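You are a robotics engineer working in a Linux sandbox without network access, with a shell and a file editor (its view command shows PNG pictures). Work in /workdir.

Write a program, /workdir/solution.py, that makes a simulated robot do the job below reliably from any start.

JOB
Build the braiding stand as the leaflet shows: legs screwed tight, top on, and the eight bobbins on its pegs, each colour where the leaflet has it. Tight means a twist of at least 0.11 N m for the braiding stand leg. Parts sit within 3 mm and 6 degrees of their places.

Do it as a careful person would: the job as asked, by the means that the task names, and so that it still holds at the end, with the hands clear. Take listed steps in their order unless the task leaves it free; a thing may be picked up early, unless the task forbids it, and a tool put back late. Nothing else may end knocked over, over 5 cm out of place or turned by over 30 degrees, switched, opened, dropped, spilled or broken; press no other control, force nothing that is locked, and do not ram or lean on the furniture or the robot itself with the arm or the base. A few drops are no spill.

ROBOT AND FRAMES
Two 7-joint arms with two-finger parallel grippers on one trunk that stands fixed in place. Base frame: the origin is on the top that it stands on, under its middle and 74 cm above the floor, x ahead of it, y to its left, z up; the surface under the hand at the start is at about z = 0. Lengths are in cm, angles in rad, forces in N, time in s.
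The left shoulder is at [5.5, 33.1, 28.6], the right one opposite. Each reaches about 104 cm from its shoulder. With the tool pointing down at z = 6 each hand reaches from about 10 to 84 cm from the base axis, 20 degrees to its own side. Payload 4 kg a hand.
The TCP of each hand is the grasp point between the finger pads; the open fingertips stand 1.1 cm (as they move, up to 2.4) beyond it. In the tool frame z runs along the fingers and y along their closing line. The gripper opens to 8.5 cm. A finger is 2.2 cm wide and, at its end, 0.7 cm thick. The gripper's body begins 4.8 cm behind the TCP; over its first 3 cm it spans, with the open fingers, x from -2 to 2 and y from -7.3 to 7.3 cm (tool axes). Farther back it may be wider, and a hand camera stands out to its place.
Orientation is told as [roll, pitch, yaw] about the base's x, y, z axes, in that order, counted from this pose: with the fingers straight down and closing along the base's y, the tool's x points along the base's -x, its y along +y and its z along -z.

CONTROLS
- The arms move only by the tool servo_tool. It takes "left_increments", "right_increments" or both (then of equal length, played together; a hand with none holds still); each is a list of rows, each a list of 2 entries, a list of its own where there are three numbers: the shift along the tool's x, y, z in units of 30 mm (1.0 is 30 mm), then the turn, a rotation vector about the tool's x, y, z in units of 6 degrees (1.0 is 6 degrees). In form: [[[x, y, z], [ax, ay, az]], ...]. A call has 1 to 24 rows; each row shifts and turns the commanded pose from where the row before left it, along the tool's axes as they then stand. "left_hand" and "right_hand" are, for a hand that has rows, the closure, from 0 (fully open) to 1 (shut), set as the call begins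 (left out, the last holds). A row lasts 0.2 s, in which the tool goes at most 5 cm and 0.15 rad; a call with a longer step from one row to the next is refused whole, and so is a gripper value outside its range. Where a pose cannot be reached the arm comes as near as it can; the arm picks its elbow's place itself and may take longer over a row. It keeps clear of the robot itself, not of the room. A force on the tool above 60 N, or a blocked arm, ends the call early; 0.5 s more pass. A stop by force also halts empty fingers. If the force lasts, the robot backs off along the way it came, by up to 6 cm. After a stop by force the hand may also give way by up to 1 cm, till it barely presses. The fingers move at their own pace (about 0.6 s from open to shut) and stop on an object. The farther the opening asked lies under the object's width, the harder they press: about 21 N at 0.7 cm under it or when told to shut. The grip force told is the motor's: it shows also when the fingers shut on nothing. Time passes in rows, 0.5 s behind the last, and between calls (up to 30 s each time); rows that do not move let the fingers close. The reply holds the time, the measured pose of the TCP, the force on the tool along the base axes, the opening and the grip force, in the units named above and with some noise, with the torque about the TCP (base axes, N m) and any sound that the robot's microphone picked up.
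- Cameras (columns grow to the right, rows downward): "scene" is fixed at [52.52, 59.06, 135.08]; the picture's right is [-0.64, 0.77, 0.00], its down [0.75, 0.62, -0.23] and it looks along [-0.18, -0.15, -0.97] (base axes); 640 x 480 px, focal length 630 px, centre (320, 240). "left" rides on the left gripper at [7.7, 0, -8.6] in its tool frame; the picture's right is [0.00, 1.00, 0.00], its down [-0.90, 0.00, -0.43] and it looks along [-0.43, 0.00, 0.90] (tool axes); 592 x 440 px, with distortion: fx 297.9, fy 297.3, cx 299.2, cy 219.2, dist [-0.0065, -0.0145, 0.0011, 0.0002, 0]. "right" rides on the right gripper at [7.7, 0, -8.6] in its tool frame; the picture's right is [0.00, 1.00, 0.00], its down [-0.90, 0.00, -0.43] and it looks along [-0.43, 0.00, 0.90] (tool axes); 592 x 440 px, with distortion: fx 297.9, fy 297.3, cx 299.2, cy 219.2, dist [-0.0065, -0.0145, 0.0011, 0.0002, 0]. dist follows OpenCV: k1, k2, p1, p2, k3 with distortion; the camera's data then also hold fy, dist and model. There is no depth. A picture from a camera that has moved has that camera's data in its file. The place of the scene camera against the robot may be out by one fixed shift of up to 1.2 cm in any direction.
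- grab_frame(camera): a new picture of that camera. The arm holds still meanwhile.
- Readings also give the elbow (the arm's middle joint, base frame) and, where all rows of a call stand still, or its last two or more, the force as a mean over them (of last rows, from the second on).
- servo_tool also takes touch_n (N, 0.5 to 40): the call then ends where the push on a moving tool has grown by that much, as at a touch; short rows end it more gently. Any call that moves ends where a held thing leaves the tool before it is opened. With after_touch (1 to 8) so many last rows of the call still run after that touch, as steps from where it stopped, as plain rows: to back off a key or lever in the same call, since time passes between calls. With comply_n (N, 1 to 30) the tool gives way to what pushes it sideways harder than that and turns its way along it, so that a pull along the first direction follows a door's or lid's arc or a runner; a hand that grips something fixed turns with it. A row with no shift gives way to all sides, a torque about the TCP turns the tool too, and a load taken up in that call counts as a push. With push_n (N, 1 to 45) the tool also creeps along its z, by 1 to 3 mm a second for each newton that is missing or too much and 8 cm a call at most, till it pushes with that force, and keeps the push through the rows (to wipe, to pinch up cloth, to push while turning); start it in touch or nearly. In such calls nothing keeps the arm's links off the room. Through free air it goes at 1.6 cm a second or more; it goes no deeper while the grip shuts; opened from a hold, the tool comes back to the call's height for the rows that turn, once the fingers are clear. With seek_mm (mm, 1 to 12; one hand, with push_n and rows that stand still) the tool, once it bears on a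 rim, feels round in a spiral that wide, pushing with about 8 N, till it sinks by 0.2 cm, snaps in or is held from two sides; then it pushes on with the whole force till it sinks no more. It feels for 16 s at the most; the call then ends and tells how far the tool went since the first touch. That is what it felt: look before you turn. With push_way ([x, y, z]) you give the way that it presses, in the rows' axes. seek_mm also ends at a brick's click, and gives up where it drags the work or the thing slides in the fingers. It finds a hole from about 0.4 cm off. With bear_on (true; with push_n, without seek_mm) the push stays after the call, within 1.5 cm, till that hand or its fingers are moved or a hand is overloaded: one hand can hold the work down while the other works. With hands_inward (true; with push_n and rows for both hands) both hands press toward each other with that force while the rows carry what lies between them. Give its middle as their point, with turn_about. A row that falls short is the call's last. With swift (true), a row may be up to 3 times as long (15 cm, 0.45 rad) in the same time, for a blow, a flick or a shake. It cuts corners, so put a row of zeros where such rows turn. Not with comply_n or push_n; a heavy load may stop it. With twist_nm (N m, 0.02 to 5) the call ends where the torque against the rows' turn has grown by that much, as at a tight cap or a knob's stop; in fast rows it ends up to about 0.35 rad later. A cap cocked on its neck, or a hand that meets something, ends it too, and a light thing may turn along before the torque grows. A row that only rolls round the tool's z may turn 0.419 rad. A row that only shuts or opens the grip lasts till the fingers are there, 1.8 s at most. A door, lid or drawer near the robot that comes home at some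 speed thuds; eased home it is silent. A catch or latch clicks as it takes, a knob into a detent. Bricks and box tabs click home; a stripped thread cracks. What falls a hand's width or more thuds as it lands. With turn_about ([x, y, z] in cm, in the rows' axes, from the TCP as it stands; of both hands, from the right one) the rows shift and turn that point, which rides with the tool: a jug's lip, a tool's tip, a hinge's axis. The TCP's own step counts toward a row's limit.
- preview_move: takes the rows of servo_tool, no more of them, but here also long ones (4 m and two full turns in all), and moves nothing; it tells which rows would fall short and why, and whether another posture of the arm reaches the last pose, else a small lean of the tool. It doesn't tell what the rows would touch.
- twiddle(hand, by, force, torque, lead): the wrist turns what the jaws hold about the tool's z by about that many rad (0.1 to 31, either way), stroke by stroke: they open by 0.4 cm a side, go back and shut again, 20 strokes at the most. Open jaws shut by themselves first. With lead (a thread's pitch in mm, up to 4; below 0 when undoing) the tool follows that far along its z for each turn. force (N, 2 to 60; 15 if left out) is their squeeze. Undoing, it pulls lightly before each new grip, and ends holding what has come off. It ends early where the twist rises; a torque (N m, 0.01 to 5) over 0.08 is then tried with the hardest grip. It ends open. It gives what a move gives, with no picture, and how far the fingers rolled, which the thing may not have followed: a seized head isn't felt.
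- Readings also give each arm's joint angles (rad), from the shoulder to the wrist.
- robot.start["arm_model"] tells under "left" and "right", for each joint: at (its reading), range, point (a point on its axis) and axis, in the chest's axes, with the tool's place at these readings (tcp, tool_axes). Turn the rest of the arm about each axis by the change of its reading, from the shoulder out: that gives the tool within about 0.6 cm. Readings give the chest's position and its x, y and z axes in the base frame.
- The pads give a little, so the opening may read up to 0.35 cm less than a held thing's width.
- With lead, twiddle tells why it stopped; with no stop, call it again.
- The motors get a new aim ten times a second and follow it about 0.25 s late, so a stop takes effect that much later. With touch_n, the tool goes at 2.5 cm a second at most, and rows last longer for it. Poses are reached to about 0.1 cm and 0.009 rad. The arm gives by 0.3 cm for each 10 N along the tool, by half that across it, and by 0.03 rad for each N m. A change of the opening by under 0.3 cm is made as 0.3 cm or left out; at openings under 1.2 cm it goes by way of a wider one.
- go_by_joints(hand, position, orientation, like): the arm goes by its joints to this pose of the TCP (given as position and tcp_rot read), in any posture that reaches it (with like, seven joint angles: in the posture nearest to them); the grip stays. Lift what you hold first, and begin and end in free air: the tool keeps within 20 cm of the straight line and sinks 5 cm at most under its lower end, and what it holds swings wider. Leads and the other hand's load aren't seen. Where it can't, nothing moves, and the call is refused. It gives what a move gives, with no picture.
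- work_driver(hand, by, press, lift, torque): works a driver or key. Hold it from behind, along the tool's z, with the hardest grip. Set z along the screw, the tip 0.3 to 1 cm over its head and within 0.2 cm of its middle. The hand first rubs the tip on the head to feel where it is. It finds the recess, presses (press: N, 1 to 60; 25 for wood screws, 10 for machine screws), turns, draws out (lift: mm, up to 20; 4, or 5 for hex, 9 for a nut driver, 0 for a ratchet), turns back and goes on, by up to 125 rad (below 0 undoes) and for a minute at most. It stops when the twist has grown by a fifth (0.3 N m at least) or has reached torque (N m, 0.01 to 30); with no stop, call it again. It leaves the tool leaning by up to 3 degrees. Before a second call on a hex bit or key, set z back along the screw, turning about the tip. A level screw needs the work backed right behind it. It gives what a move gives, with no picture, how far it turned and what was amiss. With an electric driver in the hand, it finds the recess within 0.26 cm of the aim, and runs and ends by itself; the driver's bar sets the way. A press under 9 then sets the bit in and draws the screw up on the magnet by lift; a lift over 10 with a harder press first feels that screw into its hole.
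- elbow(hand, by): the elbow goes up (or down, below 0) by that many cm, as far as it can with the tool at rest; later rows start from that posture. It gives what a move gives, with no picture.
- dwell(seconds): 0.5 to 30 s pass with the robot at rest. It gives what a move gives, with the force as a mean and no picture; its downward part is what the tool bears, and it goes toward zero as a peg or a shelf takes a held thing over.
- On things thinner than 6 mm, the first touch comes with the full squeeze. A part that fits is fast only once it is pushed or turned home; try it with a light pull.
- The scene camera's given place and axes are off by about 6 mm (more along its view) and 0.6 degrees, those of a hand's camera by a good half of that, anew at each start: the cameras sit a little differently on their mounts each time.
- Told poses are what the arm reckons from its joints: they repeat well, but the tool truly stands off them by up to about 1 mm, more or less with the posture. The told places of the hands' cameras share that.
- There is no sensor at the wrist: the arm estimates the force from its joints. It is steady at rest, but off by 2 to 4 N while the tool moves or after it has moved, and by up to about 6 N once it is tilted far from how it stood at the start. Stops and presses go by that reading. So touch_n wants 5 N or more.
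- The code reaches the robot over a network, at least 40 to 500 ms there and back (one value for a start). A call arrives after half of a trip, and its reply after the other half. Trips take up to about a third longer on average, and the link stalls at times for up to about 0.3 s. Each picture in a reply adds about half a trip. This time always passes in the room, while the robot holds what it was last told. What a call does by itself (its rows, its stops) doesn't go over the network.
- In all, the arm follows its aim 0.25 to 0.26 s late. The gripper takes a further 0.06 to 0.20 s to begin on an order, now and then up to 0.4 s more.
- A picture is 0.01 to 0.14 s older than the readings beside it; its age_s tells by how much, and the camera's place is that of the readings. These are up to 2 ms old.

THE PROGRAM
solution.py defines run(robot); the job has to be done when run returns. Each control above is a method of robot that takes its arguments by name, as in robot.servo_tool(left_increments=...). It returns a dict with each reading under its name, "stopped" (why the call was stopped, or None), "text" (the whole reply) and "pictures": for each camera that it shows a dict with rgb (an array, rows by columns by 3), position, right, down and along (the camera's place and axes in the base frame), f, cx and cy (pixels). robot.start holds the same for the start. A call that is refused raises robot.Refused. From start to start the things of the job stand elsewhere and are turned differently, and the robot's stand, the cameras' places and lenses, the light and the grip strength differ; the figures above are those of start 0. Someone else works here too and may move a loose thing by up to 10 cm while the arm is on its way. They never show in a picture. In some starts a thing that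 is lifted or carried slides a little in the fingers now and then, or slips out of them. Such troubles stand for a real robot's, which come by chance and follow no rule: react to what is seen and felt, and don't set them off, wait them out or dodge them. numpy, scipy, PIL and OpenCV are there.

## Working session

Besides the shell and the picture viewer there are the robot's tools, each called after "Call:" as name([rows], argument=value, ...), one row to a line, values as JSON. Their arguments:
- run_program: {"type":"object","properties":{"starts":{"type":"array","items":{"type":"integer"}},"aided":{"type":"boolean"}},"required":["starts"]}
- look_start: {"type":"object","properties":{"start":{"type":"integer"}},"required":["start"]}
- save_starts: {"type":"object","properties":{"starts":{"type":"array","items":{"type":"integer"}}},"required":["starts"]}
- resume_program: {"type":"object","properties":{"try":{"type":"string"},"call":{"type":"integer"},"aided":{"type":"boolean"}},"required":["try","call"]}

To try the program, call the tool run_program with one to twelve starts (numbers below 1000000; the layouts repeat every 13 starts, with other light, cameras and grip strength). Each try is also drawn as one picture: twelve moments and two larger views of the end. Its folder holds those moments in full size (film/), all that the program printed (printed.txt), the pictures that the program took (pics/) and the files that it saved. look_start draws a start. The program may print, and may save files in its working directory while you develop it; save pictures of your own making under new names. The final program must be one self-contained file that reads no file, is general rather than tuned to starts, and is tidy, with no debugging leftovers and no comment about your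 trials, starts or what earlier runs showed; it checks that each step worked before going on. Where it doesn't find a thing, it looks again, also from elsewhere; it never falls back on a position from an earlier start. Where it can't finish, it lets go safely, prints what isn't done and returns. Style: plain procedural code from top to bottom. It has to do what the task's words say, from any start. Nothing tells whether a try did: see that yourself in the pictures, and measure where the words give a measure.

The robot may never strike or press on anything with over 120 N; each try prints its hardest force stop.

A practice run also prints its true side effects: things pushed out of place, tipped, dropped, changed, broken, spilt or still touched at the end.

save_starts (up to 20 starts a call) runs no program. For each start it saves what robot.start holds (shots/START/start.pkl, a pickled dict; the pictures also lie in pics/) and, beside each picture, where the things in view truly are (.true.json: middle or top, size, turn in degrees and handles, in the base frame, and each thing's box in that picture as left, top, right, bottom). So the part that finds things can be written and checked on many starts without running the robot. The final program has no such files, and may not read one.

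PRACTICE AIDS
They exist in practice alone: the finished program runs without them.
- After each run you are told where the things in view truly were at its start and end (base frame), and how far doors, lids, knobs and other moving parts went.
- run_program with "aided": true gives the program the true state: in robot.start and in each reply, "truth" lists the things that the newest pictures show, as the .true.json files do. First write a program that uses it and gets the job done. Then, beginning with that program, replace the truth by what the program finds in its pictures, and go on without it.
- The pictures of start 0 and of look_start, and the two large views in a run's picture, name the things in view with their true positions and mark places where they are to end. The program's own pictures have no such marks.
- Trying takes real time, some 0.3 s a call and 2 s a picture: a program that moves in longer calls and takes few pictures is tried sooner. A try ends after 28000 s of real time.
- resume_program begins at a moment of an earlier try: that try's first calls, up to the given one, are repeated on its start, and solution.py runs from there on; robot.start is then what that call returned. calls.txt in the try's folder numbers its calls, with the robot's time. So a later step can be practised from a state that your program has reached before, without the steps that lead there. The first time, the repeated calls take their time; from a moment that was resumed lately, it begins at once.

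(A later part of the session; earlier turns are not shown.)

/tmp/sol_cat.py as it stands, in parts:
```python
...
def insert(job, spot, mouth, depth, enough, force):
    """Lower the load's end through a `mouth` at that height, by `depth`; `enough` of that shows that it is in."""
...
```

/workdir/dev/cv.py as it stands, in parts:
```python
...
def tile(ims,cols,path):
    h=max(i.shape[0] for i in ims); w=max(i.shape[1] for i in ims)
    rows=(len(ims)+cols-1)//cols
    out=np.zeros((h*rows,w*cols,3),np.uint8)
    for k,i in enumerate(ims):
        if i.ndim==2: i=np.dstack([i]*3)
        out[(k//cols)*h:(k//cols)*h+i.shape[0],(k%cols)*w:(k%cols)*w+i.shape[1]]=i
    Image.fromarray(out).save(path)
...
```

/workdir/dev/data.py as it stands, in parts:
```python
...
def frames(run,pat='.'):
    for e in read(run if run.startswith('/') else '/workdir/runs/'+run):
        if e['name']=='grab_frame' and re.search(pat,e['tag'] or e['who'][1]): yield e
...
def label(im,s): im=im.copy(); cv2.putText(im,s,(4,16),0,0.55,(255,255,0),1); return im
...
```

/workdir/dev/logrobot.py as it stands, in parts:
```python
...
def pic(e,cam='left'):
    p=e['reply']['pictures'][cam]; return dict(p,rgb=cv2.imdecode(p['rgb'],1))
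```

Call:
run_program(starts=[500,501,502,503,504,505,506,507,508,509,510,511], aided=true)

```text
start 500: the program ran to its end; ended at 170 s after 94 calls; force stops 0; side effects: braid bobbin yellow on the floor; braid bobbin green on the floor; picture: runs/019_start500/film.png
truly, at the start (base frame, cm): braiding stand foot middle [27.2, 38.4, 2.3], turned 93.0 degrees; braiding stand top middle [31.8, 13.6, 0.8], turned 109.0 degrees; braiding bobbin middle [16.6, 64.7, 2.1], turned 96.0 degrees; braiding bobbin middle [30.4, 59.4, 2.1], turned 136.0 degrees; braiding bobbin middle [23.2, 65.3, 2.1], turned 176.0 degrees; braiding bobbin middle [10.7, 57.4, 2.1], turned -144.0 degrees; braiding bobbin middle [29.8, 66.0, 2.1], turned -104.0 degrees; braiding bobbin middle [10.1, 64.0, 2.1], turned -64.0 degrees; braiding bobbin middle [17.3, 58.1, 2.1], turned -24.0 degrees; braiding bobbin middle [23.9, 58.8, 2.1], turned 16.0 degrees; braiding stand leg middle [14.4, 12.0, 11.1], turned 75.0 degrees; braiding stand leg middle [8.2, 13.6, 11.1], turned 75.0 degrees; braiding stand leg middle [16.0, 18.1, 11.1], turned 75.0 degrees; braiding stand leg middle [9.9, 19.8, 11.1], turned 75.0 degrees; bobbin tray middle [20.3, 61.7, 0.7], turned 96.0 degrees; stand leg rack middle [12.1, 15.9, 2.2], turned 75.0 degrees
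truly, at the end (base frame, cm): braiding stand foot middle [27.2, 38.4, 2.3], turned 93.0 degrees; braiding stand top middle [28.8, 13.8, 0.8], turned 109.0 degrees; braiding bobbin middle [16.7, 64.7, 2.1], turned 93.0 degrees; braiding bobbin middle [30.4, 59.4, 2.1], turned 136.0 degrees; braiding bobbin middle [23.2, 65.3, 2.1], turned 176.0 degrees; braiding bobbin middle [104.2, 35.6, -72.3], turned -119.0 degrees; braiding bobbin middle [10.1, 64.0, 2.1], turned -64.0 degrees; braiding bobbin middle [17.3, 58.1, 2.1], turned -24.0 degrees; braiding bobbin middle [23.9, 58.8, 2.1], turned 16.0 degrees; braiding stand leg middle [16.1, 27.1, 1.1], turned -148.0 degrees; braiding stand leg middle [8.2, 13.6, 11.1], turned 75.0 degrees; braiding stand leg middle [16.0, 18.1, 11.1], turned 75.0 degrees; braiding stand leg middle [9.9, 19.8, 11.1], turned 75.0 degrees; stand leg rack middle [12.1, 15.9, 2.2], turned 75.0 degrees; swift arm middle [38.5, -30.5, 1.0], turned 87.0 degrees; swift knob middle [23.0, -25.5, 1.0], turned 90.0 degrees

start 501: the program ran to its end; ended at 170 s after 97 calls; force stops 0; side effects: braid bobbin blue on the floor; braid bobbin green on the floor; braid bobbin blue was dropped, not set down; braid bobbin green was dropped, not set down; braid top was dropped, not set down; picture: runs/019_start501/film.png
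truly, at the start (base frame, cm): braiding stand foot middle [24.5, 38.0, 2.3], turned 90.0 degrees; braiding stand top middle [31.1, 10.7, 0.8], turned 112.0 degrees; braiding bobbin middle [19.2, 64.9, 2.1], turned 103.0 degrees; braiding bobbin middle [33.5, 61.3, 2.1], turned 143.0 degrees; braiding bobbin middle [25.7, 66.3, 2.1], turned -177.0 degrees; braiding bobbin middle [14.2, 57.0, 2.1], turned -137.0 degrees; braiding bobbin middle [32.1, 67.7, 2.1], turned -97.0 degrees; braiding bobbin middle [12.8, 63.4, 2.1], turned -57.0 degrees; braiding bobbin middle [20.7, 58.4, 2.1], turned -17.0 degrees; braiding bobbin middle [27.1, 59.9, 2.1], turned 23.0 degrees; braiding stand leg middle [15.1, 11.9, 11.1], turned 108.0 degrees; braiding stand leg middle [9.0, 9.9, 11.1], turned 108.0 degrees; braiding stand leg middle [13.1, 18.0, 11.1], turned 108.0 degrees; braiding stand leg middle [7.0, 16.0, 11.1], turned 108.0 degrees; bobbin tray middle [23.2, 62.4, 0.7], turned 103.0 degrees; stand leg rack middle [11.0, 14.0, 2.2], turned 108.0 degrees
truly, at the end (base frame, cm): braiding stand foot middle [24.5, 38.0, 2.3], turned 90.0 degrees; braiding stand top middle [28.3, 10.8, 0.8], turned 112.0 degrees; braiding bobbin middle [73.3, 41.6, -72.2], turned 98.0 degrees; braiding bobbin middle [33.5, 61.3, 2.1], turned 143.0 degrees; braiding bobbin middle [22.8, 66.5, 2.1], turned -172.0 degrees; braiding bobbin middle [14.2, 57.0, 2.1], turned -137.0 degrees; braiding bobbin middle [139.6, 14.1, -72.2], turned 78.0 degrees; braiding bobbin middle [12.8, 63.4, 2.1], turned -57.0 degrees; braiding bobbin middle [20.7, 58.4, 2.1], turned -17.0 degrees; braiding bobbin middle [27.1, 59.9, 2.1], turned 23.0 degrees; braiding stand leg middle [30.3, 21.3,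 1.1], turned -117.0 degrees; braiding stand leg middle [9.0, 9.9, 11.1], turned 108.0 degrees; braiding stand leg middle [13.1, 18.0, 11.1], turned 108.0 degrees; braiding stand leg middle [7.0, 16.0, 11.1], turned 108.0 degrees; stand leg rack middle [11.0, 14.0, 2.2], turned 108.0 degrees; swift arm middle [38.5, -30.5, 1.0], turned 87.0 degrees

start 502: the program ran to its end; ended at 190 s after 98 calls; force stops 0; side effects: braid bobbin blue on the floor; braid bobbin green on the floor; braid bobbin red on the floor; braid bobbin green was dropped, not set down; braid bobbin blue was dropped, not set down; braid bobbin red was dropped, not set down; picture: runs/019_start502/film.png
truly, at the start (base frame, cm): braiding stand foot middle [24.5, 38.0, 2.3], turned 90.0 degrees; braiding stand top middle [32.4, 11.3, 0.8], turned 104.0 degrees; braiding bobbin middle [16.8, 64.6, 2.1], turned 82.0 degrees; braiding bobbin middle [28.9, 56.3, 2.1], turned 122.0 degrees; braiding bobbin middle [23.3, 63.7, 2.1], turned 162.0 degrees; braiding bobbin middle [9.3, 59.0, 2.1], turned -158.0 degrees; braiding bobbin middle [29.8, 62.8, 2.1], turned -118.0 degrees; braiding bobbin middle [10.2, 65.6, 2.1], turned -78.0 degrees; braiding bobbin middle [15.8, 58.1, 2.1], turned -38.0 degrees; braiding bobbin middle [22.4, 57.2, 2.1], turned 2.0 degrees; braiding stand leg middle [13.7, 13.8, 11.1], turned 89.0 degrees; braiding stand leg middle [7.3, 14.0, 11.1], turned 88.0 degrees; braiding stand leg middle [13.8, 20.2, 11.1], turned 88.0 degrees; braiding stand leg middle [7.4, 20.4, 11.1], turned 88.0 degrees; bobbin tray middle [19.6, 60.9, 0.7], turned 82.0 degrees; stand leg rack middle [10.6, 17.1, 2.2], turned 88.0 degrees
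truly, at the end (base frame, cm): braiding stand foot middle [24.5, 38.0, 2.3], turned 90.0 degrees; braiding stand top middle [29.4, 23.1, 3.3], turned 109.0 degrees; braiding bobbin middle [53.2, 37.9, -72.3], turned 72.0 degrees; braiding bobbin middle [28.9, 56.3, 2.1], turned 122.0 degrees; braiding bobbin middle [23.3, 63.7, 2.1], turned 162.0 degrees; braiding bobbin middle [9.3, 59.0, 2.1], turned -158.0 degrees; braiding bobbin middle [29.8, 62.8, 2.1], turned -118.0 degrees; braiding bobbin middle [111.4, 32.8, -72.3], turned 35.0 degrees; braiding bobbin middle [22.4, 57.2, 2.1], turned 2.0 degrees; braiding stand leg middle [17.9, 22.9, 1.1], turned 35.0 degrees; braiding stand leg middle [7.3, 14.0, 11.1], turned 88.0 degrees; braiding stand leg middle [13.9, 20.3, 11.1], turned 89.0 degrees; braiding stand leg middle [7.4, 20.4, 11.1], turned 88.0 degrees; stand leg rack middle [10.6, 17.1, 2.2], turned 88.0 degrees; swift arm middle [38.5, -30.5, 1.0], turned 87.0 degrees; swift knob middle [23.0, -25.5, 1.0], turned 90.0 degrees

start 503: the program ran to its end; ended at 204 s after 95 calls; force stops 0; side effects: braid bobbin green on the floor; braid bobbin red on the floor; picture: runs/019_start503/film.png
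truly, at the start (base frame, cm): braiding stand foot middle [24.5, 38.0, 2.3], turned 90.0 degrees; braiding stand top middle [33.9, 14.2, 0.8], turned 113.0 degrees; braiding bobbin middle [18.8, 63.8, 2.1], turned 85.0 degrees; braiding bobbin middle [31.4, 56.1, 2.1], turned 125.0 degrees; braiding bobbin middle [25.4, 63.2, 2.1], turned 165.0 degrees; braiding bobbin middle [11.6, 57.8, 2.1], turned -155.0 degrees; braiding bobbin middle [32.0, 62.6, 2.1], turned -115.0 degrees; braiding bobbin middle [12.2, 64.4, 2.1], turned -75.0 degrees; braiding bobbin middle [18.2, 57.2, 2.1], turned -35.0 degrees; braiding bobbin middle [24.8, 56.7, 2.1], turned 5.0 degrees; braiding stand leg middle [17.8, 11.0, 11.1], turned 82.0 degrees; braiding stand leg middle [11.5, 11.9, 11.1], turned 82.0 degrees; braiding stand leg middle [18.7, 17.4, 11.1], turned 82.0 degrees; braiding stand leg middle [12.3, 18.2, 11.1], turned 82.0 degrees; bobbin tray middle [21.8, 60.2, 0.7], turned 85.0 degrees; stand leg rack middle [15.1, 14.6, 2.2], turned 82.0 degrees
truly, at the end (base frame, cm): braiding stand foot middle [24.5, 38.0, 2.3], turned 90.0 degrees; braiding stand top middle [30.6, 14.5, 0.8], turned 113.0 degrees; braiding bobbin middle [18.8, 63.8, 2.1], turned 85.0 degrees; braiding bobbin middle [31.4, 56.1, 2.1], turned 125.0 degrees; braiding bobbin middle [23.2, 62.0, 2.1], turned 161.0 degrees; braiding bobbin middle [11.6, 57.8, 2.1], turned -155.0 degrees; braiding bobbin middle [75.9, 39.7, -72.3], turned -106.0 degrees; braiding bobbin middle [12.2, 64.4, 2.1], turned -75.0 degrees; braiding bobbin middle [18.2, 57.2, 2.1], turned -35.0 degrees; braiding stand leg middle [11.9, 22.5, 1.1], turned -98.0 degrees; braiding stand leg middle [11.5, 11.9, 11.1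], turned 82.0 degrees; braiding stand leg middle [18.7, 17.4, 11.1], turned 82.0 degrees; braiding stand leg middle [12.3, 18.2, 11.1], turned 82.0 degrees; stand leg rack middle [15.1, 14.6, 2.2], turned 82.0 degrees; swift arm middle [38.5, -30.5, 1.0], turned 87.0 degrees; swift knob middle [23.0, -25.5, 1.0], turned 90.0 degrees

start 504: the program ran to its end; ended at 184 s after 97 calls; force stops 0; side effects: braid bobbin blue on the floor; braid bobbin yellow on the floor; braid bobbin green on the floor; braid bobbin blue was dropped, not set down; braid bobbin green was dropped, not set down; braid bobbin yellow was dropped, not set down; picture: runs/019_start504/film.png
truly, at the start (base frame, cm): braiding stand foot middle [24.1, 32.8, 2.3], turned 90.0 degrees; braiding stand top middle [29.5, 7.3, 0.8], turned 100.0 degrees; braiding bobbin middle [19.7, 59.5, 2.1], turned 83.0 degrees; braiding bobbin middle [32.0, 51.3, 2.1], turned 123.0 degrees; braiding bobbin middle [26.3, 58.7, 2.1], turned 163.0 degrees; braiding bobbin middle [12.4, 53.7, 2.1], turned -157.0 degrees; braiding bobbin middle [32.8, 57.9, 2.1], turned -117.0 degrees; braiding bobbin middle [13.2, 60.3, 2.1], turned -77.0 degrees; braiding bobbin middle [18.9, 52.9, 2.1], turned -37.0 degrees; braiding bobbin middle [25.5, 52.1, 2.1], turned 3.0 degrees; braiding stand leg middle [12.7, 9.7, 11.1], turned 93.0 degrees; braiding stand leg middle [6.3, 9.3, 11.1], turned 93.0 degrees; braiding stand leg middle [12.4, 16.1, 11.1], turned 93.0 degrees; braiding stand leg middle [6.0, 15.7, 11.1], turned 93.0 degrees; bobbin tray middle [22.6, 55.8, 0.7], turned 83.0 degrees; braiding stand leaflet middle [-10.6, 43.8, 13.3], turned 88.0 degrees
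truly, at the end (base frame, cm): braiding stand foot middle [24.1, 32.8, 2.3], turned 90.0 degrees; braiding stand top middle [26.7, 17.7, 3.3], turned 101.0 degrees; braiding bobbin middle [91.3, 42.0, -72.3], turned 113.0 degrees; braiding bobbin middle [32.0, 51.3, 2.1], turned 123.0 degrees; braiding bobbin middle [26.3, 58.7, 2.1], turned 163.0 degrees; braiding bobbin middle [115.5, 41.6, -72.3], turned -81.0 degrees; braiding bobbin middle [13.2, 60.3, 2.1], turned -77.0 degrees; braiding bobbin middle [18.9, 52.9, 2.1], turned -37.0 degrees; braiding bobbin middle [25.5, 52.1, 2.1], turned 3.0 degrees; braiding stand leg middle [14.2, 11.9, 14.7], turned 97.0 degrees; braiding stand leg middle [6.3, 9.3, 11.1], turned 93.0 degrees; braiding stand leg middle [12.4, 16.1, 11.1], turned 93.0 degrees; braiding stand leg middle [6.0, 15.7, 11.1], turned 93.0 degrees; stand leg rack middle [9.3, 12.7, 2.2], turned 93.0 degrees; swift arm middle [38.5, -35.5, 1.0], turned 87.0 degrees; swift knob middle [23.0, -30.5, 1.0], turned 90.0 degrees

start 505: the program ran to its end; ended at 219 s after 94 calls; force stops 0; side effects: braid bobbin yellow on the floor; braid bobbin green on the floor; braid bobbin red on the floor; braid bobbin green was dropped, not set down; braid bobbin yellow was dropped, not set down; braid bobbin red was dropped, not set down; picture: runs/019_start505/film.png
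truly, at the start (base frame, cm): braiding stand foot middle [27.9, 28.1, 2.3], turned 89.0 degrees; braiding stand top middle [32.0, -0.5, 0.8], turned 98.0 degrees; braiding bobbin middle [25.6, 56.7, 2.1], turned 79.0 degrees; braiding bobbin middle [37.3, 47.7, 2.1], turned 119.0 degrees; braiding bobbin middle [32.0, 55.4, 2.1], turned 159.0 degrees; braiding bobbin middle [17.8, 51.4, 2.1], turned -161.0 degrees; braiding bobbin middle [38.5, 54.2, 2.1], turned -121.0 degrees; braiding bobbin middle [19.1, 57.9, 2.1], turned -81.0 degrees; braiding bobbin middle [24.3, 50.2, 2.1], turned -41.0 degrees; braiding bobbin middle [30.8, 48.9, 2.1], turned -1.0 degrees; braiding stand leg middle [16.4, 1.7, 11.1], turned 98.0 degrees; braiding stand leg middle [10.1, 0.7, 11.1], turned 98.0 degrees; braiding stand leg middle [15.5, 8.0, 11.1], turned 98.0 degrees; braiding stand leg middle [9.2, 7.1, 11.1], turned 98.0 degrees; bobbin tray middle [28.2, 52.8, 0.7], turned 79.0 degrees; stand leg rack middle [12.8, 4.4, 2.2], turned 98.0 degrees
truly, at the end (base frame, cm): braiding stand foot middle [27.9, 28.1, 2.3], turned 89.0 degrees; braiding stand top middle [30.6, 11.8, 3.1], turned 102.0 degrees; braiding bobbin middle [25.6, 56.7, 2.1], turned 79.0 degrees; braiding bobbin middle [37.3, 47.7, 2.1], turned 119.0 degrees; braiding bobbin middle [32.0, 55.4, 2.1], turned 159.0 degrees; braiding bobbin middle [127.5, 45.2, -72.2], turned 96.0 degrees; braiding bobbin middle [38.5, 54.2, 2.1], turned -121.0 degrees; braiding bobbin middle [85.1, 42.5, -72.3], turned -52.0 degrees; braiding bobbin middle [24.3, 50.2, 2.1], turned -41.0 degrees; braiding bobbin middle [94.4, 47.0, -72.3], turned 142.0 degrees; braiding stand leg middle [11.5, 19.0, 2.3], turned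 134.0 degrees; braiding stand leg middle [10.1, 0.7, 11.1], turned 98.0 degrees; braiding stand leg middle [15.5, 8.0, 11.1], turned 98.0 degrees; braiding stand leg middle [9.2, 7.1, 11.1], turned 98.0 degrees; stand leg rack middle [12.8, 4.4, 2.2], turned 98.0 degrees; swift arm middle [38.5, -40.5, 1.0], turned 87.0 degrees

start 506: the program ran to its end; ended at 184 s after 99 calls; force stops 0; side effects: braid bobbin yellow on the floor; braid bobbin green on the floor; braid bobbin red on the floor; braid bobbin red was dropped, not set down; braid bobbin yellow was dropped, not set down; braid bobbin green was dropped, not set down; picture: runs/019_start506/film.png
truly, at the start (base frame, cm): braiding stand foot middle [24.5, 38.0, 2.3], turned 90.0 degrees; braiding stand top middle [31.4, 12.6, 0.8], turned 108.0 degrees; braiding bobbin middle [14.6, 62.3, 2.1], turned 90.0 degrees; braiding bobbin middle [27.8, 55.7, 2.1], turned 130.0 degrees; braiding bobbin middle [21.2, 62.3, 2.1], turned 170.0 degrees; braiding bobbin middle [8.0, 55.8, 2.1], turned -150.0 degrees; braiding bobbin middle [27.8, 62.3, 2.1], turned -110.0 degrees; braiding bobbin middle [8.0, 62.4, 2.1], turned -70.0 degrees; braiding bobbin middle [14.6, 55.7, 2.1], turned -30.0 degrees; braiding bobbin middle [21.2, 55.7, 2.1], turned 10.0 degrees; braiding stand leg middle [12.6, 10.8, 11.1], turned 74.0 degrees; braiding stand leg middle [6.4, 12.5, 11.1], turned 74.0 degrees; braiding stand leg middle [14.3, 16.9, 11.1], turned 74.0 degrees; braiding stand leg middle [8.2, 18.7, 11.1], turned 74.0 degrees; bobbin tray middle [17.9, 59.0, 0.7], turned 90.0 degrees; swift knob middle [23.0, -25.5, 1.0], turned 90.0 degrees
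truly, at the end (base frame, cm): braiding stand foot middle [24.5, 38.0, 2.3], turned 90.0 degrees; braiding stand top middle [28.3, 12.8, 0.8], turned 109.0 degrees; braiding bobbin middle [14.6, 62.3, 2.1], turned 90.0 degrees; braiding bobbin middle [27.8, 55.7, 2.1], turned 130.0 degrees; braiding bobbin middle [136.3, 26.2, -72.3], turned -51.0 degrees; braiding bobbin middle [8.0, 55.8, 2.1], turned -150.0 degrees; braiding bobbin middle [27.8, 62.3, 2.1], turned -110.0 degrees; braiding bobbin middle [46.3, 41.8, -72.3], turned 120.0 degrees; braiding bobbin middle [14.6, 55.7, 2.1], turned -30.0 degrees; braiding bobbin middle [61.6, 38.9, -72.2], turned 95.0 degrees; braiding stand leg middle [10.2, 26.7, 1.1], turned 82.0 degrees; braiding stand leg middle [6.4, 12.5, 11.1], turned 74.0 degrees; braiding stand leg middle [14.3, 16.9, 11.1], turned 74.0 degrees; braiding stand leg middle [8.2, 18.7, 11.1], turned 74.0 degrees; stand leg rack middle [10.4, 14.7, 2.2], turned 74.0 degrees; swift arm middle [38.5, -30.5, 1.0], turned 87.0 degrees

start 507: the program ran to its end; ended at 184 s after 96 calls; force stops 0; side effects: braid bobbin blue on the floor; braid bobbin green on the floor; braid bobbin red on the floor; braid bobbin green was dropped, not set down; braid bobbin red was dropped, not set down; braid bobbin blue was dropped, not set down; picture: runs/019_start507/film.png
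truly, at the start (base frame, cm): braiding stand foot middle [24.5, 38.0, 2.3], turned 90.0 degrees; braiding stand top middle [30.7, 10.9, 0.8], turned 98.0 degrees; braiding bobbin middle [16.7, 64.6, 2.1], turned 102.0 degrees; braiding bobbin middle [31.0, 61.1, 2.1], turned 142.0 degrees; braiding bobbin middle [23.1, 66.1, 2.1], turned -178.0 degrees; braiding bobbin middle [11.6, 56.8, 2.1], turned -138.0 degrees; braiding bobbin middle [29.5, 67.5, 2.1], turned -98.0 degrees; braiding bobbin middle [10.2, 63.2, 2.1], turned -58.0 degrees; braiding bobbin middle [18.1, 58.2, 2.1], turned -18.0 degrees; braiding bobbin middle [24.5, 59.6, 2.1], turned 22.0 degrees; braiding stand leg middle [13.9, 15.0, 11.1], turned 111.0 degrees; braiding stand leg middle [7.9, 12.7, 11.1], turned 111.0 degrees; braiding stand leg middle [11.5, 21.0, 11.1], turned 111.0 degrees; braiding stand leg middle [5.6, 18.7, 11.1], turned 111.0 degrees; bobbin tray middle [20.6, 62.1, 0.7], turned 102.0 degrees; stand leg rack middle [9.7, 16.9, 2.2], turned 111.0 degrees
truly, at the end (base frame, cm): braiding stand foot middle [24.5, 38.0, 2.3], turned 90.0 degrees; braiding stand top middle [28.3, 21.2, 2.1], turned 98.0 degrees; braiding bobbin middle [100.2, 35.9, -72.3], turned 19.0 degrees; braiding bobbin middle [31.0, 61.1, 2.1], turned 142.0 degrees; braiding bobbin middle [23.1, 66.1, 2.1], turned -178.0 degrees; braiding bobbin middle [11.6, 56.8, 2.1], turned -138.0 degrees; braiding bobbin middle [108.0, 40.0, -72.3], turned 163.0 degrees; braiding bobbin middle [10.2, 63.2, 2.1], turned -58.0 degrees; braiding bobbin middle [18.1, 58.2, 2.1], turned -18.0 degrees; braiding stand leg middle [23.6, 11.6, 1.1], turned 47.0 degrees; braiding stand leg middle [7.9, 12.7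, 11.1], turned 111.0 degrees; braiding stand leg middle [11.5, 21.0, 11.1], turned 111.0 degrees; braiding stand leg middle [5.6, 18.7, 11.1], turned 111.0 degrees; stand leg rack middle [9.7, 16.9, 2.2], turned 111.0 degrees; swift arm middle [38.5, -30.5, 1.0], turned 87.0 degrees; swift knob middle [23.0, -25.5, 1.0], turned 90.0 degrees

start 508: the program ran to its end; ended at 168 s after 95 calls; force stops 0; side effects: braid bobbin yellow on the floor; braid bobbin green on the floor; braid leg was dropped, not set down; braid bobbin green was dropped, not set down; braid bobbin yellow was dropped, not set down; picture: runs/019_start508/film.png
truly, at the start (base frame, cm): braiding stand foot middle [24.5, 38.0, 2.3], turned 90.0 degrees; braiding stand top middle [32.3, 10.6, 0.8], turned 106.0 degrees; braiding bobbin middle [26.2, 64.7, 2.1], turned 83.0 degrees; braiding bobbin middle [38.6, 56.7, 2.1], turned 123.0 degrees; braiding bobbin middle [32.8, 64.0, 2.1], turned 163.0 degrees; braiding bobbin middle [18.9, 59.0, 2.1], turned -157.0 degrees; braiding bobbin middle [39.4, 63.2, 2.1], turned -117.0 degrees; braiding bobbin middle [19.7, 65.5, 2.1], turned -77.0 degrees; braiding bobbin middle [25.5, 58.2, 2.1], turned -37.0 degrees; braiding bobbin middle [32.0, 57.4, 2.1], turned 3.0 degrees; braiding stand leg middle [15.7, 12.0, 11.1], turned 102.0 degrees; braiding stand leg middle [9.4, 10.7, 11.1], turned 102.0 degrees; braiding stand leg middle [14.3, 18.3, 11.1], turned 102.0 degrees; braiding stand leg middle [8.1, 16.9, 11.1], turned 102.0 degrees; bobbin tray middle [29.1, 61.1, 0.7], turned 83.0 degrees; stand leg rack middle [11.9, 14.5, 2.2], turned 102.0 degrees
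truly, at the end (base frame, cm): braiding stand foot middle [24.5, 38.0, 2.3], turned 90.0 degrees; braiding stand top middle [28.9, 22.1, 3.1], turned 107.0 degrees; braiding bobbin middle [23.9, 63.6, 2.1], turned 86.0 degrees; braiding bobbin middle [38.6, 56.7, 2.1], turned 123.0 degrees; braiding bobbin middle [32.8, 64.0, 2.1], turned 163.0 degrees; braiding bobbin middle [99.2, 19.7, -72.2], turned 53.0 degrees; braiding bobbin middle [39.4, 63.2, 2.1], turned -117.0 degrees; braiding bobbin middle [99.2, 41.9, -72.2], turned -97.0 degrees; braiding bobbin middle [25.5, 58.2, 2.1], turned -37.0 degrees; braiding bobbin middle [32.0, 57.4, 2.1], turned 3.0 degrees; braiding stand leg middle [34.2, -13.1, 1.1], turned -68.0 degrees; braiding stand leg middle [9.4, 10.7, 11.1], turned 102.0 degrees; braiding stand leg middle [14.3, 18.3, 11.1], turned 102.0 degrees; braiding stand leg middle [8.1, 16.9, 11.1], turned 102.0 degrees; stand leg rack middle [11.9, 14.5, 2.2], turned 102.0 degrees; swift arm middle [38.5, -30.7, 1.0], turned 87.0 degrees

start 509: the program ran to its end; ended at 176 s after 99 calls; force stops 0; side effects: braid bobbin blue on the floor; braid bobbin red on the floor; picture: runs/019_start509/film.png
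truly, at the start (base frame, cm): braiding stand foot middle [28.1, 34.4, 2.3], turned 91.0 degrees; braiding stand top middle [32.5, 9.5, 0.8], turned 116.0 degrees; braiding bobbin middle [21.1, 59.6, 2.1], turned 89.0 degrees; braiding bobbin middle [34.2, 52.8, 2.1], turned 129.0 degrees; braiding bobbin middle [27.7, 59.5, 2.1], turned 169.0 degrees; braiding bobbin middle [14.4, 53.0, 2.1], turned -151.0 degrees; braiding bobbin middle [34.3, 59.4, 2.1], turned -111.0 degrees; braiding bobbin middle [14.5, 59.6, 2.1], turned -71.0 degrees; braiding bobbin middle [21.0, 53.0, 2.1], turned -31.0 degrees; braiding bobbin middle [27.6, 52.9, 2.1], turned 9.0 degrees; braiding stand leg middle [15.8, 9.1, 11.1], turned 104.0 degrees; braiding stand leg middle [9.6, 7.5, 11.1], turned 104.0 degrees; braiding stand leg middle [14.2, 15.3, 11.1], turned 104.0 degrees; braiding stand leg middle [8.0, 13.7, 11.1], turned 104.0 degrees; stand leg rack middle [11.9, 11.4, 2.2], turned 104.0 degrees; bobbin tray middle [24.3, 56.2, 0.7], turned 89.0 degrees
truly, at the end (base frame, cm): braiding stand foot middle [28.1, 34.4, 2.3], turned 91.0 degrees; braiding stand top middle [31.3, 16.5, 2.0], turned 115.0 degrees; braiding bobbin middle [57.7, 38.5, -72.2], turned 94.0 degrees; braiding bobbin middle [34.2, 52.8, 2.1], turned 129.0 degrees; braiding bobbin middle [28.2, 57.7, 2.2], turned -113.0 degrees; braiding bobbin middle [14.4, 53.0, 2.1], turned -151.0 degrees; braiding bobbin middle [34.3, 59.4, 2.1], turned -111.0 degrees; braiding bobbin middle [14.5, 59.6, 2.1], turned -71.0 degrees; braiding bobbin middle [21.0, 53.0, 2.1], turned -31.0 degrees; braiding stand leg middle [17.2, 16.0, 10.2], turned 110.0 degrees; braiding stand leg middle [9.6, 7.5, 11.1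], turned 104.0 degrees; braiding stand leg middle [13.9, 15.2, 11.1], turned 104.0 degrees; braiding stand leg middle [8.0, 13.7, 11.1], turned 104.0 degrees; stand leg rack middle [11.9, 11.4, 2.2], turned 104.0 degrees; swift arm middle [38.5, -35.5, 1.0], turned 87.0 degrees; swift knob middle [23.0, -30.5, 1.0], turned 90.0 degrees

start 510: the program ran to its end; ended at 188 s after 94 calls; force stops 0; side effects: braid bobbin green on the floor; braid bobbin red on the floor; picture: runs/019_start510/film.png
truly, at the start (base frame, cm): braiding stand foot middle [26.5, 38.5, 2.3], turned 91.0 degrees; braiding stand top middle [30.4, 9.3, 0.8], turned 128.0 degrees; braiding bobbin middle [23.3, 64.4, 2.1], turned 92.0 degrees; braiding bobbin middle [36.7, 58.3, 2.1], turned 132.0 degrees; braiding bobbin middle [29.8, 64.7, 2.1], turned 172.0 degrees; braiding bobbin middle [16.9, 57.6, 2.1], turned -148.0 degrees; braiding bobbin middle [36.4, 64.9, 2.1], turned -108.0 degrees; braiding bobbin middle [16.7, 64.2, 2.1], turned -68.0 degrees; braiding bobbin middle [23.5, 57.8, 2.1], turned -28.0 degrees; braiding bobbin middle [30.1, 58.1, 2.1], turned 12.0 degrees; braiding stand leg middle [11.4, 14.1, 11.1], turned 95.0 degrees; braiding stand leg middle [5.0, 13.6, 11.1], turned 95.0 degrees; braiding stand leg middle [10.9, 20.5, 11.1], turned 95.0 degrees; braiding stand leg middle [4.5, 20.0, 11.1], turned 95.0 degrees; bobbin tray middle [26.7, 61.3, 0.7], turned 92.0 degrees; swift knob middle [23.0, -25.5, 1.0], turned 90.0 degrees
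truly, at the end (base frame, cm): braiding stand foot middle [26.5, 38.5, 2.3], turned 91.0 degrees; braiding stand top middle [28.4, 21.7, 2.1], turned 133.0 degrees; braiding bobbin middle [23.3, 64.4, 2.1], turned 92.0 degrees; braiding bobbin middle [22.9, 44.5, 4.0], turned -64.0 degrees; braiding bobbin middle [29.8, 64.7, 2.1], turned 172.0 degrees; braiding bobbin middle [16.9, 57.6, 2.1], turned -148.0 degrees; braiding bobbin middle [16.7, 64.2, 2.1], turned -68.0 degrees; braiding bobbin middle [23.5, 57.8, 2.1], turned -28.0 degrees; braiding bobbin middle [54.5, 37.1, -72.3], turned -155.0 degrees; braiding stand leg middle [9.8, 24.4, 1.1], turned -86.0 degrees; braiding stand leg middle [5.0, 13.6, 11.1], turned 95.0 degrees; braiding stand leg middle [10.9, 20.5, 11.1], turned 95.0 degrees; braiding stand leg middle [4.5, 20.0, 11.1], turned 95.0 degrees; stand leg rack middle [8.0, 17.0, 2.2], turned 95.0 degrees; swift arm middle [38.5, -30.5, 1.0], turned 87.0 degrees; swift knob middle [23.0, -25.5, 1.0], turned 90.0 degrees

start 511: the program ran to its end; ended at 174 s after 94 calls; force stops 0; side effects: braid leg on the floor; braid bobbin yellow on the floor; braid bobbin green on the floor; braid bobbin red on the floor; braid bobbin green was dropped, not set down; braid bobbin yellow was dropped, not set down; picture: runs/019_start511/film.png
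truly, at the start (base frame, cm): braiding stand foot middle [24.6, 39.4, 2.3], turned 90.0 degrees; braiding stand top middle [30.8, 10.3, 0.8], turned 111.0 degrees; braiding bobbin middle [20.2, 65.5, 2.1], turned 93.0 degrees; braiding bobbin middle [33.7, 59.6, 2.1], turned 133.0 degrees; braiding bobbin middle [26.8, 65.9, 2.1], turned 173.0 degrees; braiding bobbin middle [13.9, 58.6, 2.1], turned -147.0 degrees; braiding bobbin middle [33.4, 66.2, 2.1], turned -107.0 degrees; braiding bobbin middle [13.6, 65.2, 2.1], turned -67.0 degrees; braiding bobbin middle [20.5, 59.0, 2.1], turned -27.0 degrees; braiding bobbin middle [27.1, 59.3, 2.1], turned 13.0 degrees; braiding stand leg middle [16.2, 10.9, 11.1], turned 92.0 degrees; braiding stand leg middle [9.8, 10.7, 11.1], turned 92.0 degrees; braiding stand leg middle [16.0, 17.3, 11.1], turned 92.0 degrees; braiding stand leg middle [9.6, 17.1, 11.1], turned 92.0 degrees; bobbin tray middle [23.7, 62.4, 0.7], turned 93.0 degrees; stand leg rack middle [12.9, 14.0, 2.2], turned 92.0 degrees
truly, at the end (base frame, cm): braiding stand foot middle [24.6, 39.4, 2.3], turned 90.0 degrees; braiding stand top middle [27.6, 23.4, 3.1], turned 112.0 degrees; braiding bobbin middle [20.2, 65.5, 2.1], turned 93.0 degrees; braiding bobbin middle [33.7, 59.6, 2.1], turned 133.0 degrees; braiding bobbin middle [130.4, 25.1, -72.2], turned 94.0 degrees; braiding bobbin middle [13.9, 58.6, 2.1], turned -147.0 degrees; braiding bobbin middle [83.2, 39.4, -72.3], turned -72.0 degrees; braiding bobbin middle [13.6, 65.2, 2.1], turned -67.0 degrees; braiding bobbin middle [20.5, 59.0, 2.1], turned -27.0 degrees; braiding bobbin middle [77.3, 38.7, -72.3], turned 96.0 degrees; braiding stand leg middle [74.3, 21.2, -72.9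], turned 119.0 degrees; braiding stand leg middle [9.8, 10.7, 11.1], turned 92.0 degrees; braiding stand leg middle [16.0, 17.3, 11.1], turned 92.0 degrees; braiding stand leg middle [9.6, 17.1, 11.1], turned 92.0 degrees; stand leg rack middle [12.9, 14.0, 2.2], turned 92.0 degrees; swift arm middle [38.5, -30.5, 1.0], turned 87.0 degrees
```

```bash
cd /workdir; grep -h "T " runs/019_*/out.txt | cut -d' ' -f2- | sort | uniq -c; python - <<'E'
import sys; sys.path.insert(0,'dev')
from data import *
ims=[]
for s in range(500,512):
    e=[e for e in frames('019_start%d'%s) if e['kw']['camera']=='scene'][-1]; ims.append(label(pic(e,'scene')['rgb'][:400,40:540],str(s)))
tile(ims,4,'v/a.png')
E
```

```text
      1 T the bobbin did not come up with the hand
     30 T there is no clear way for the hand
```

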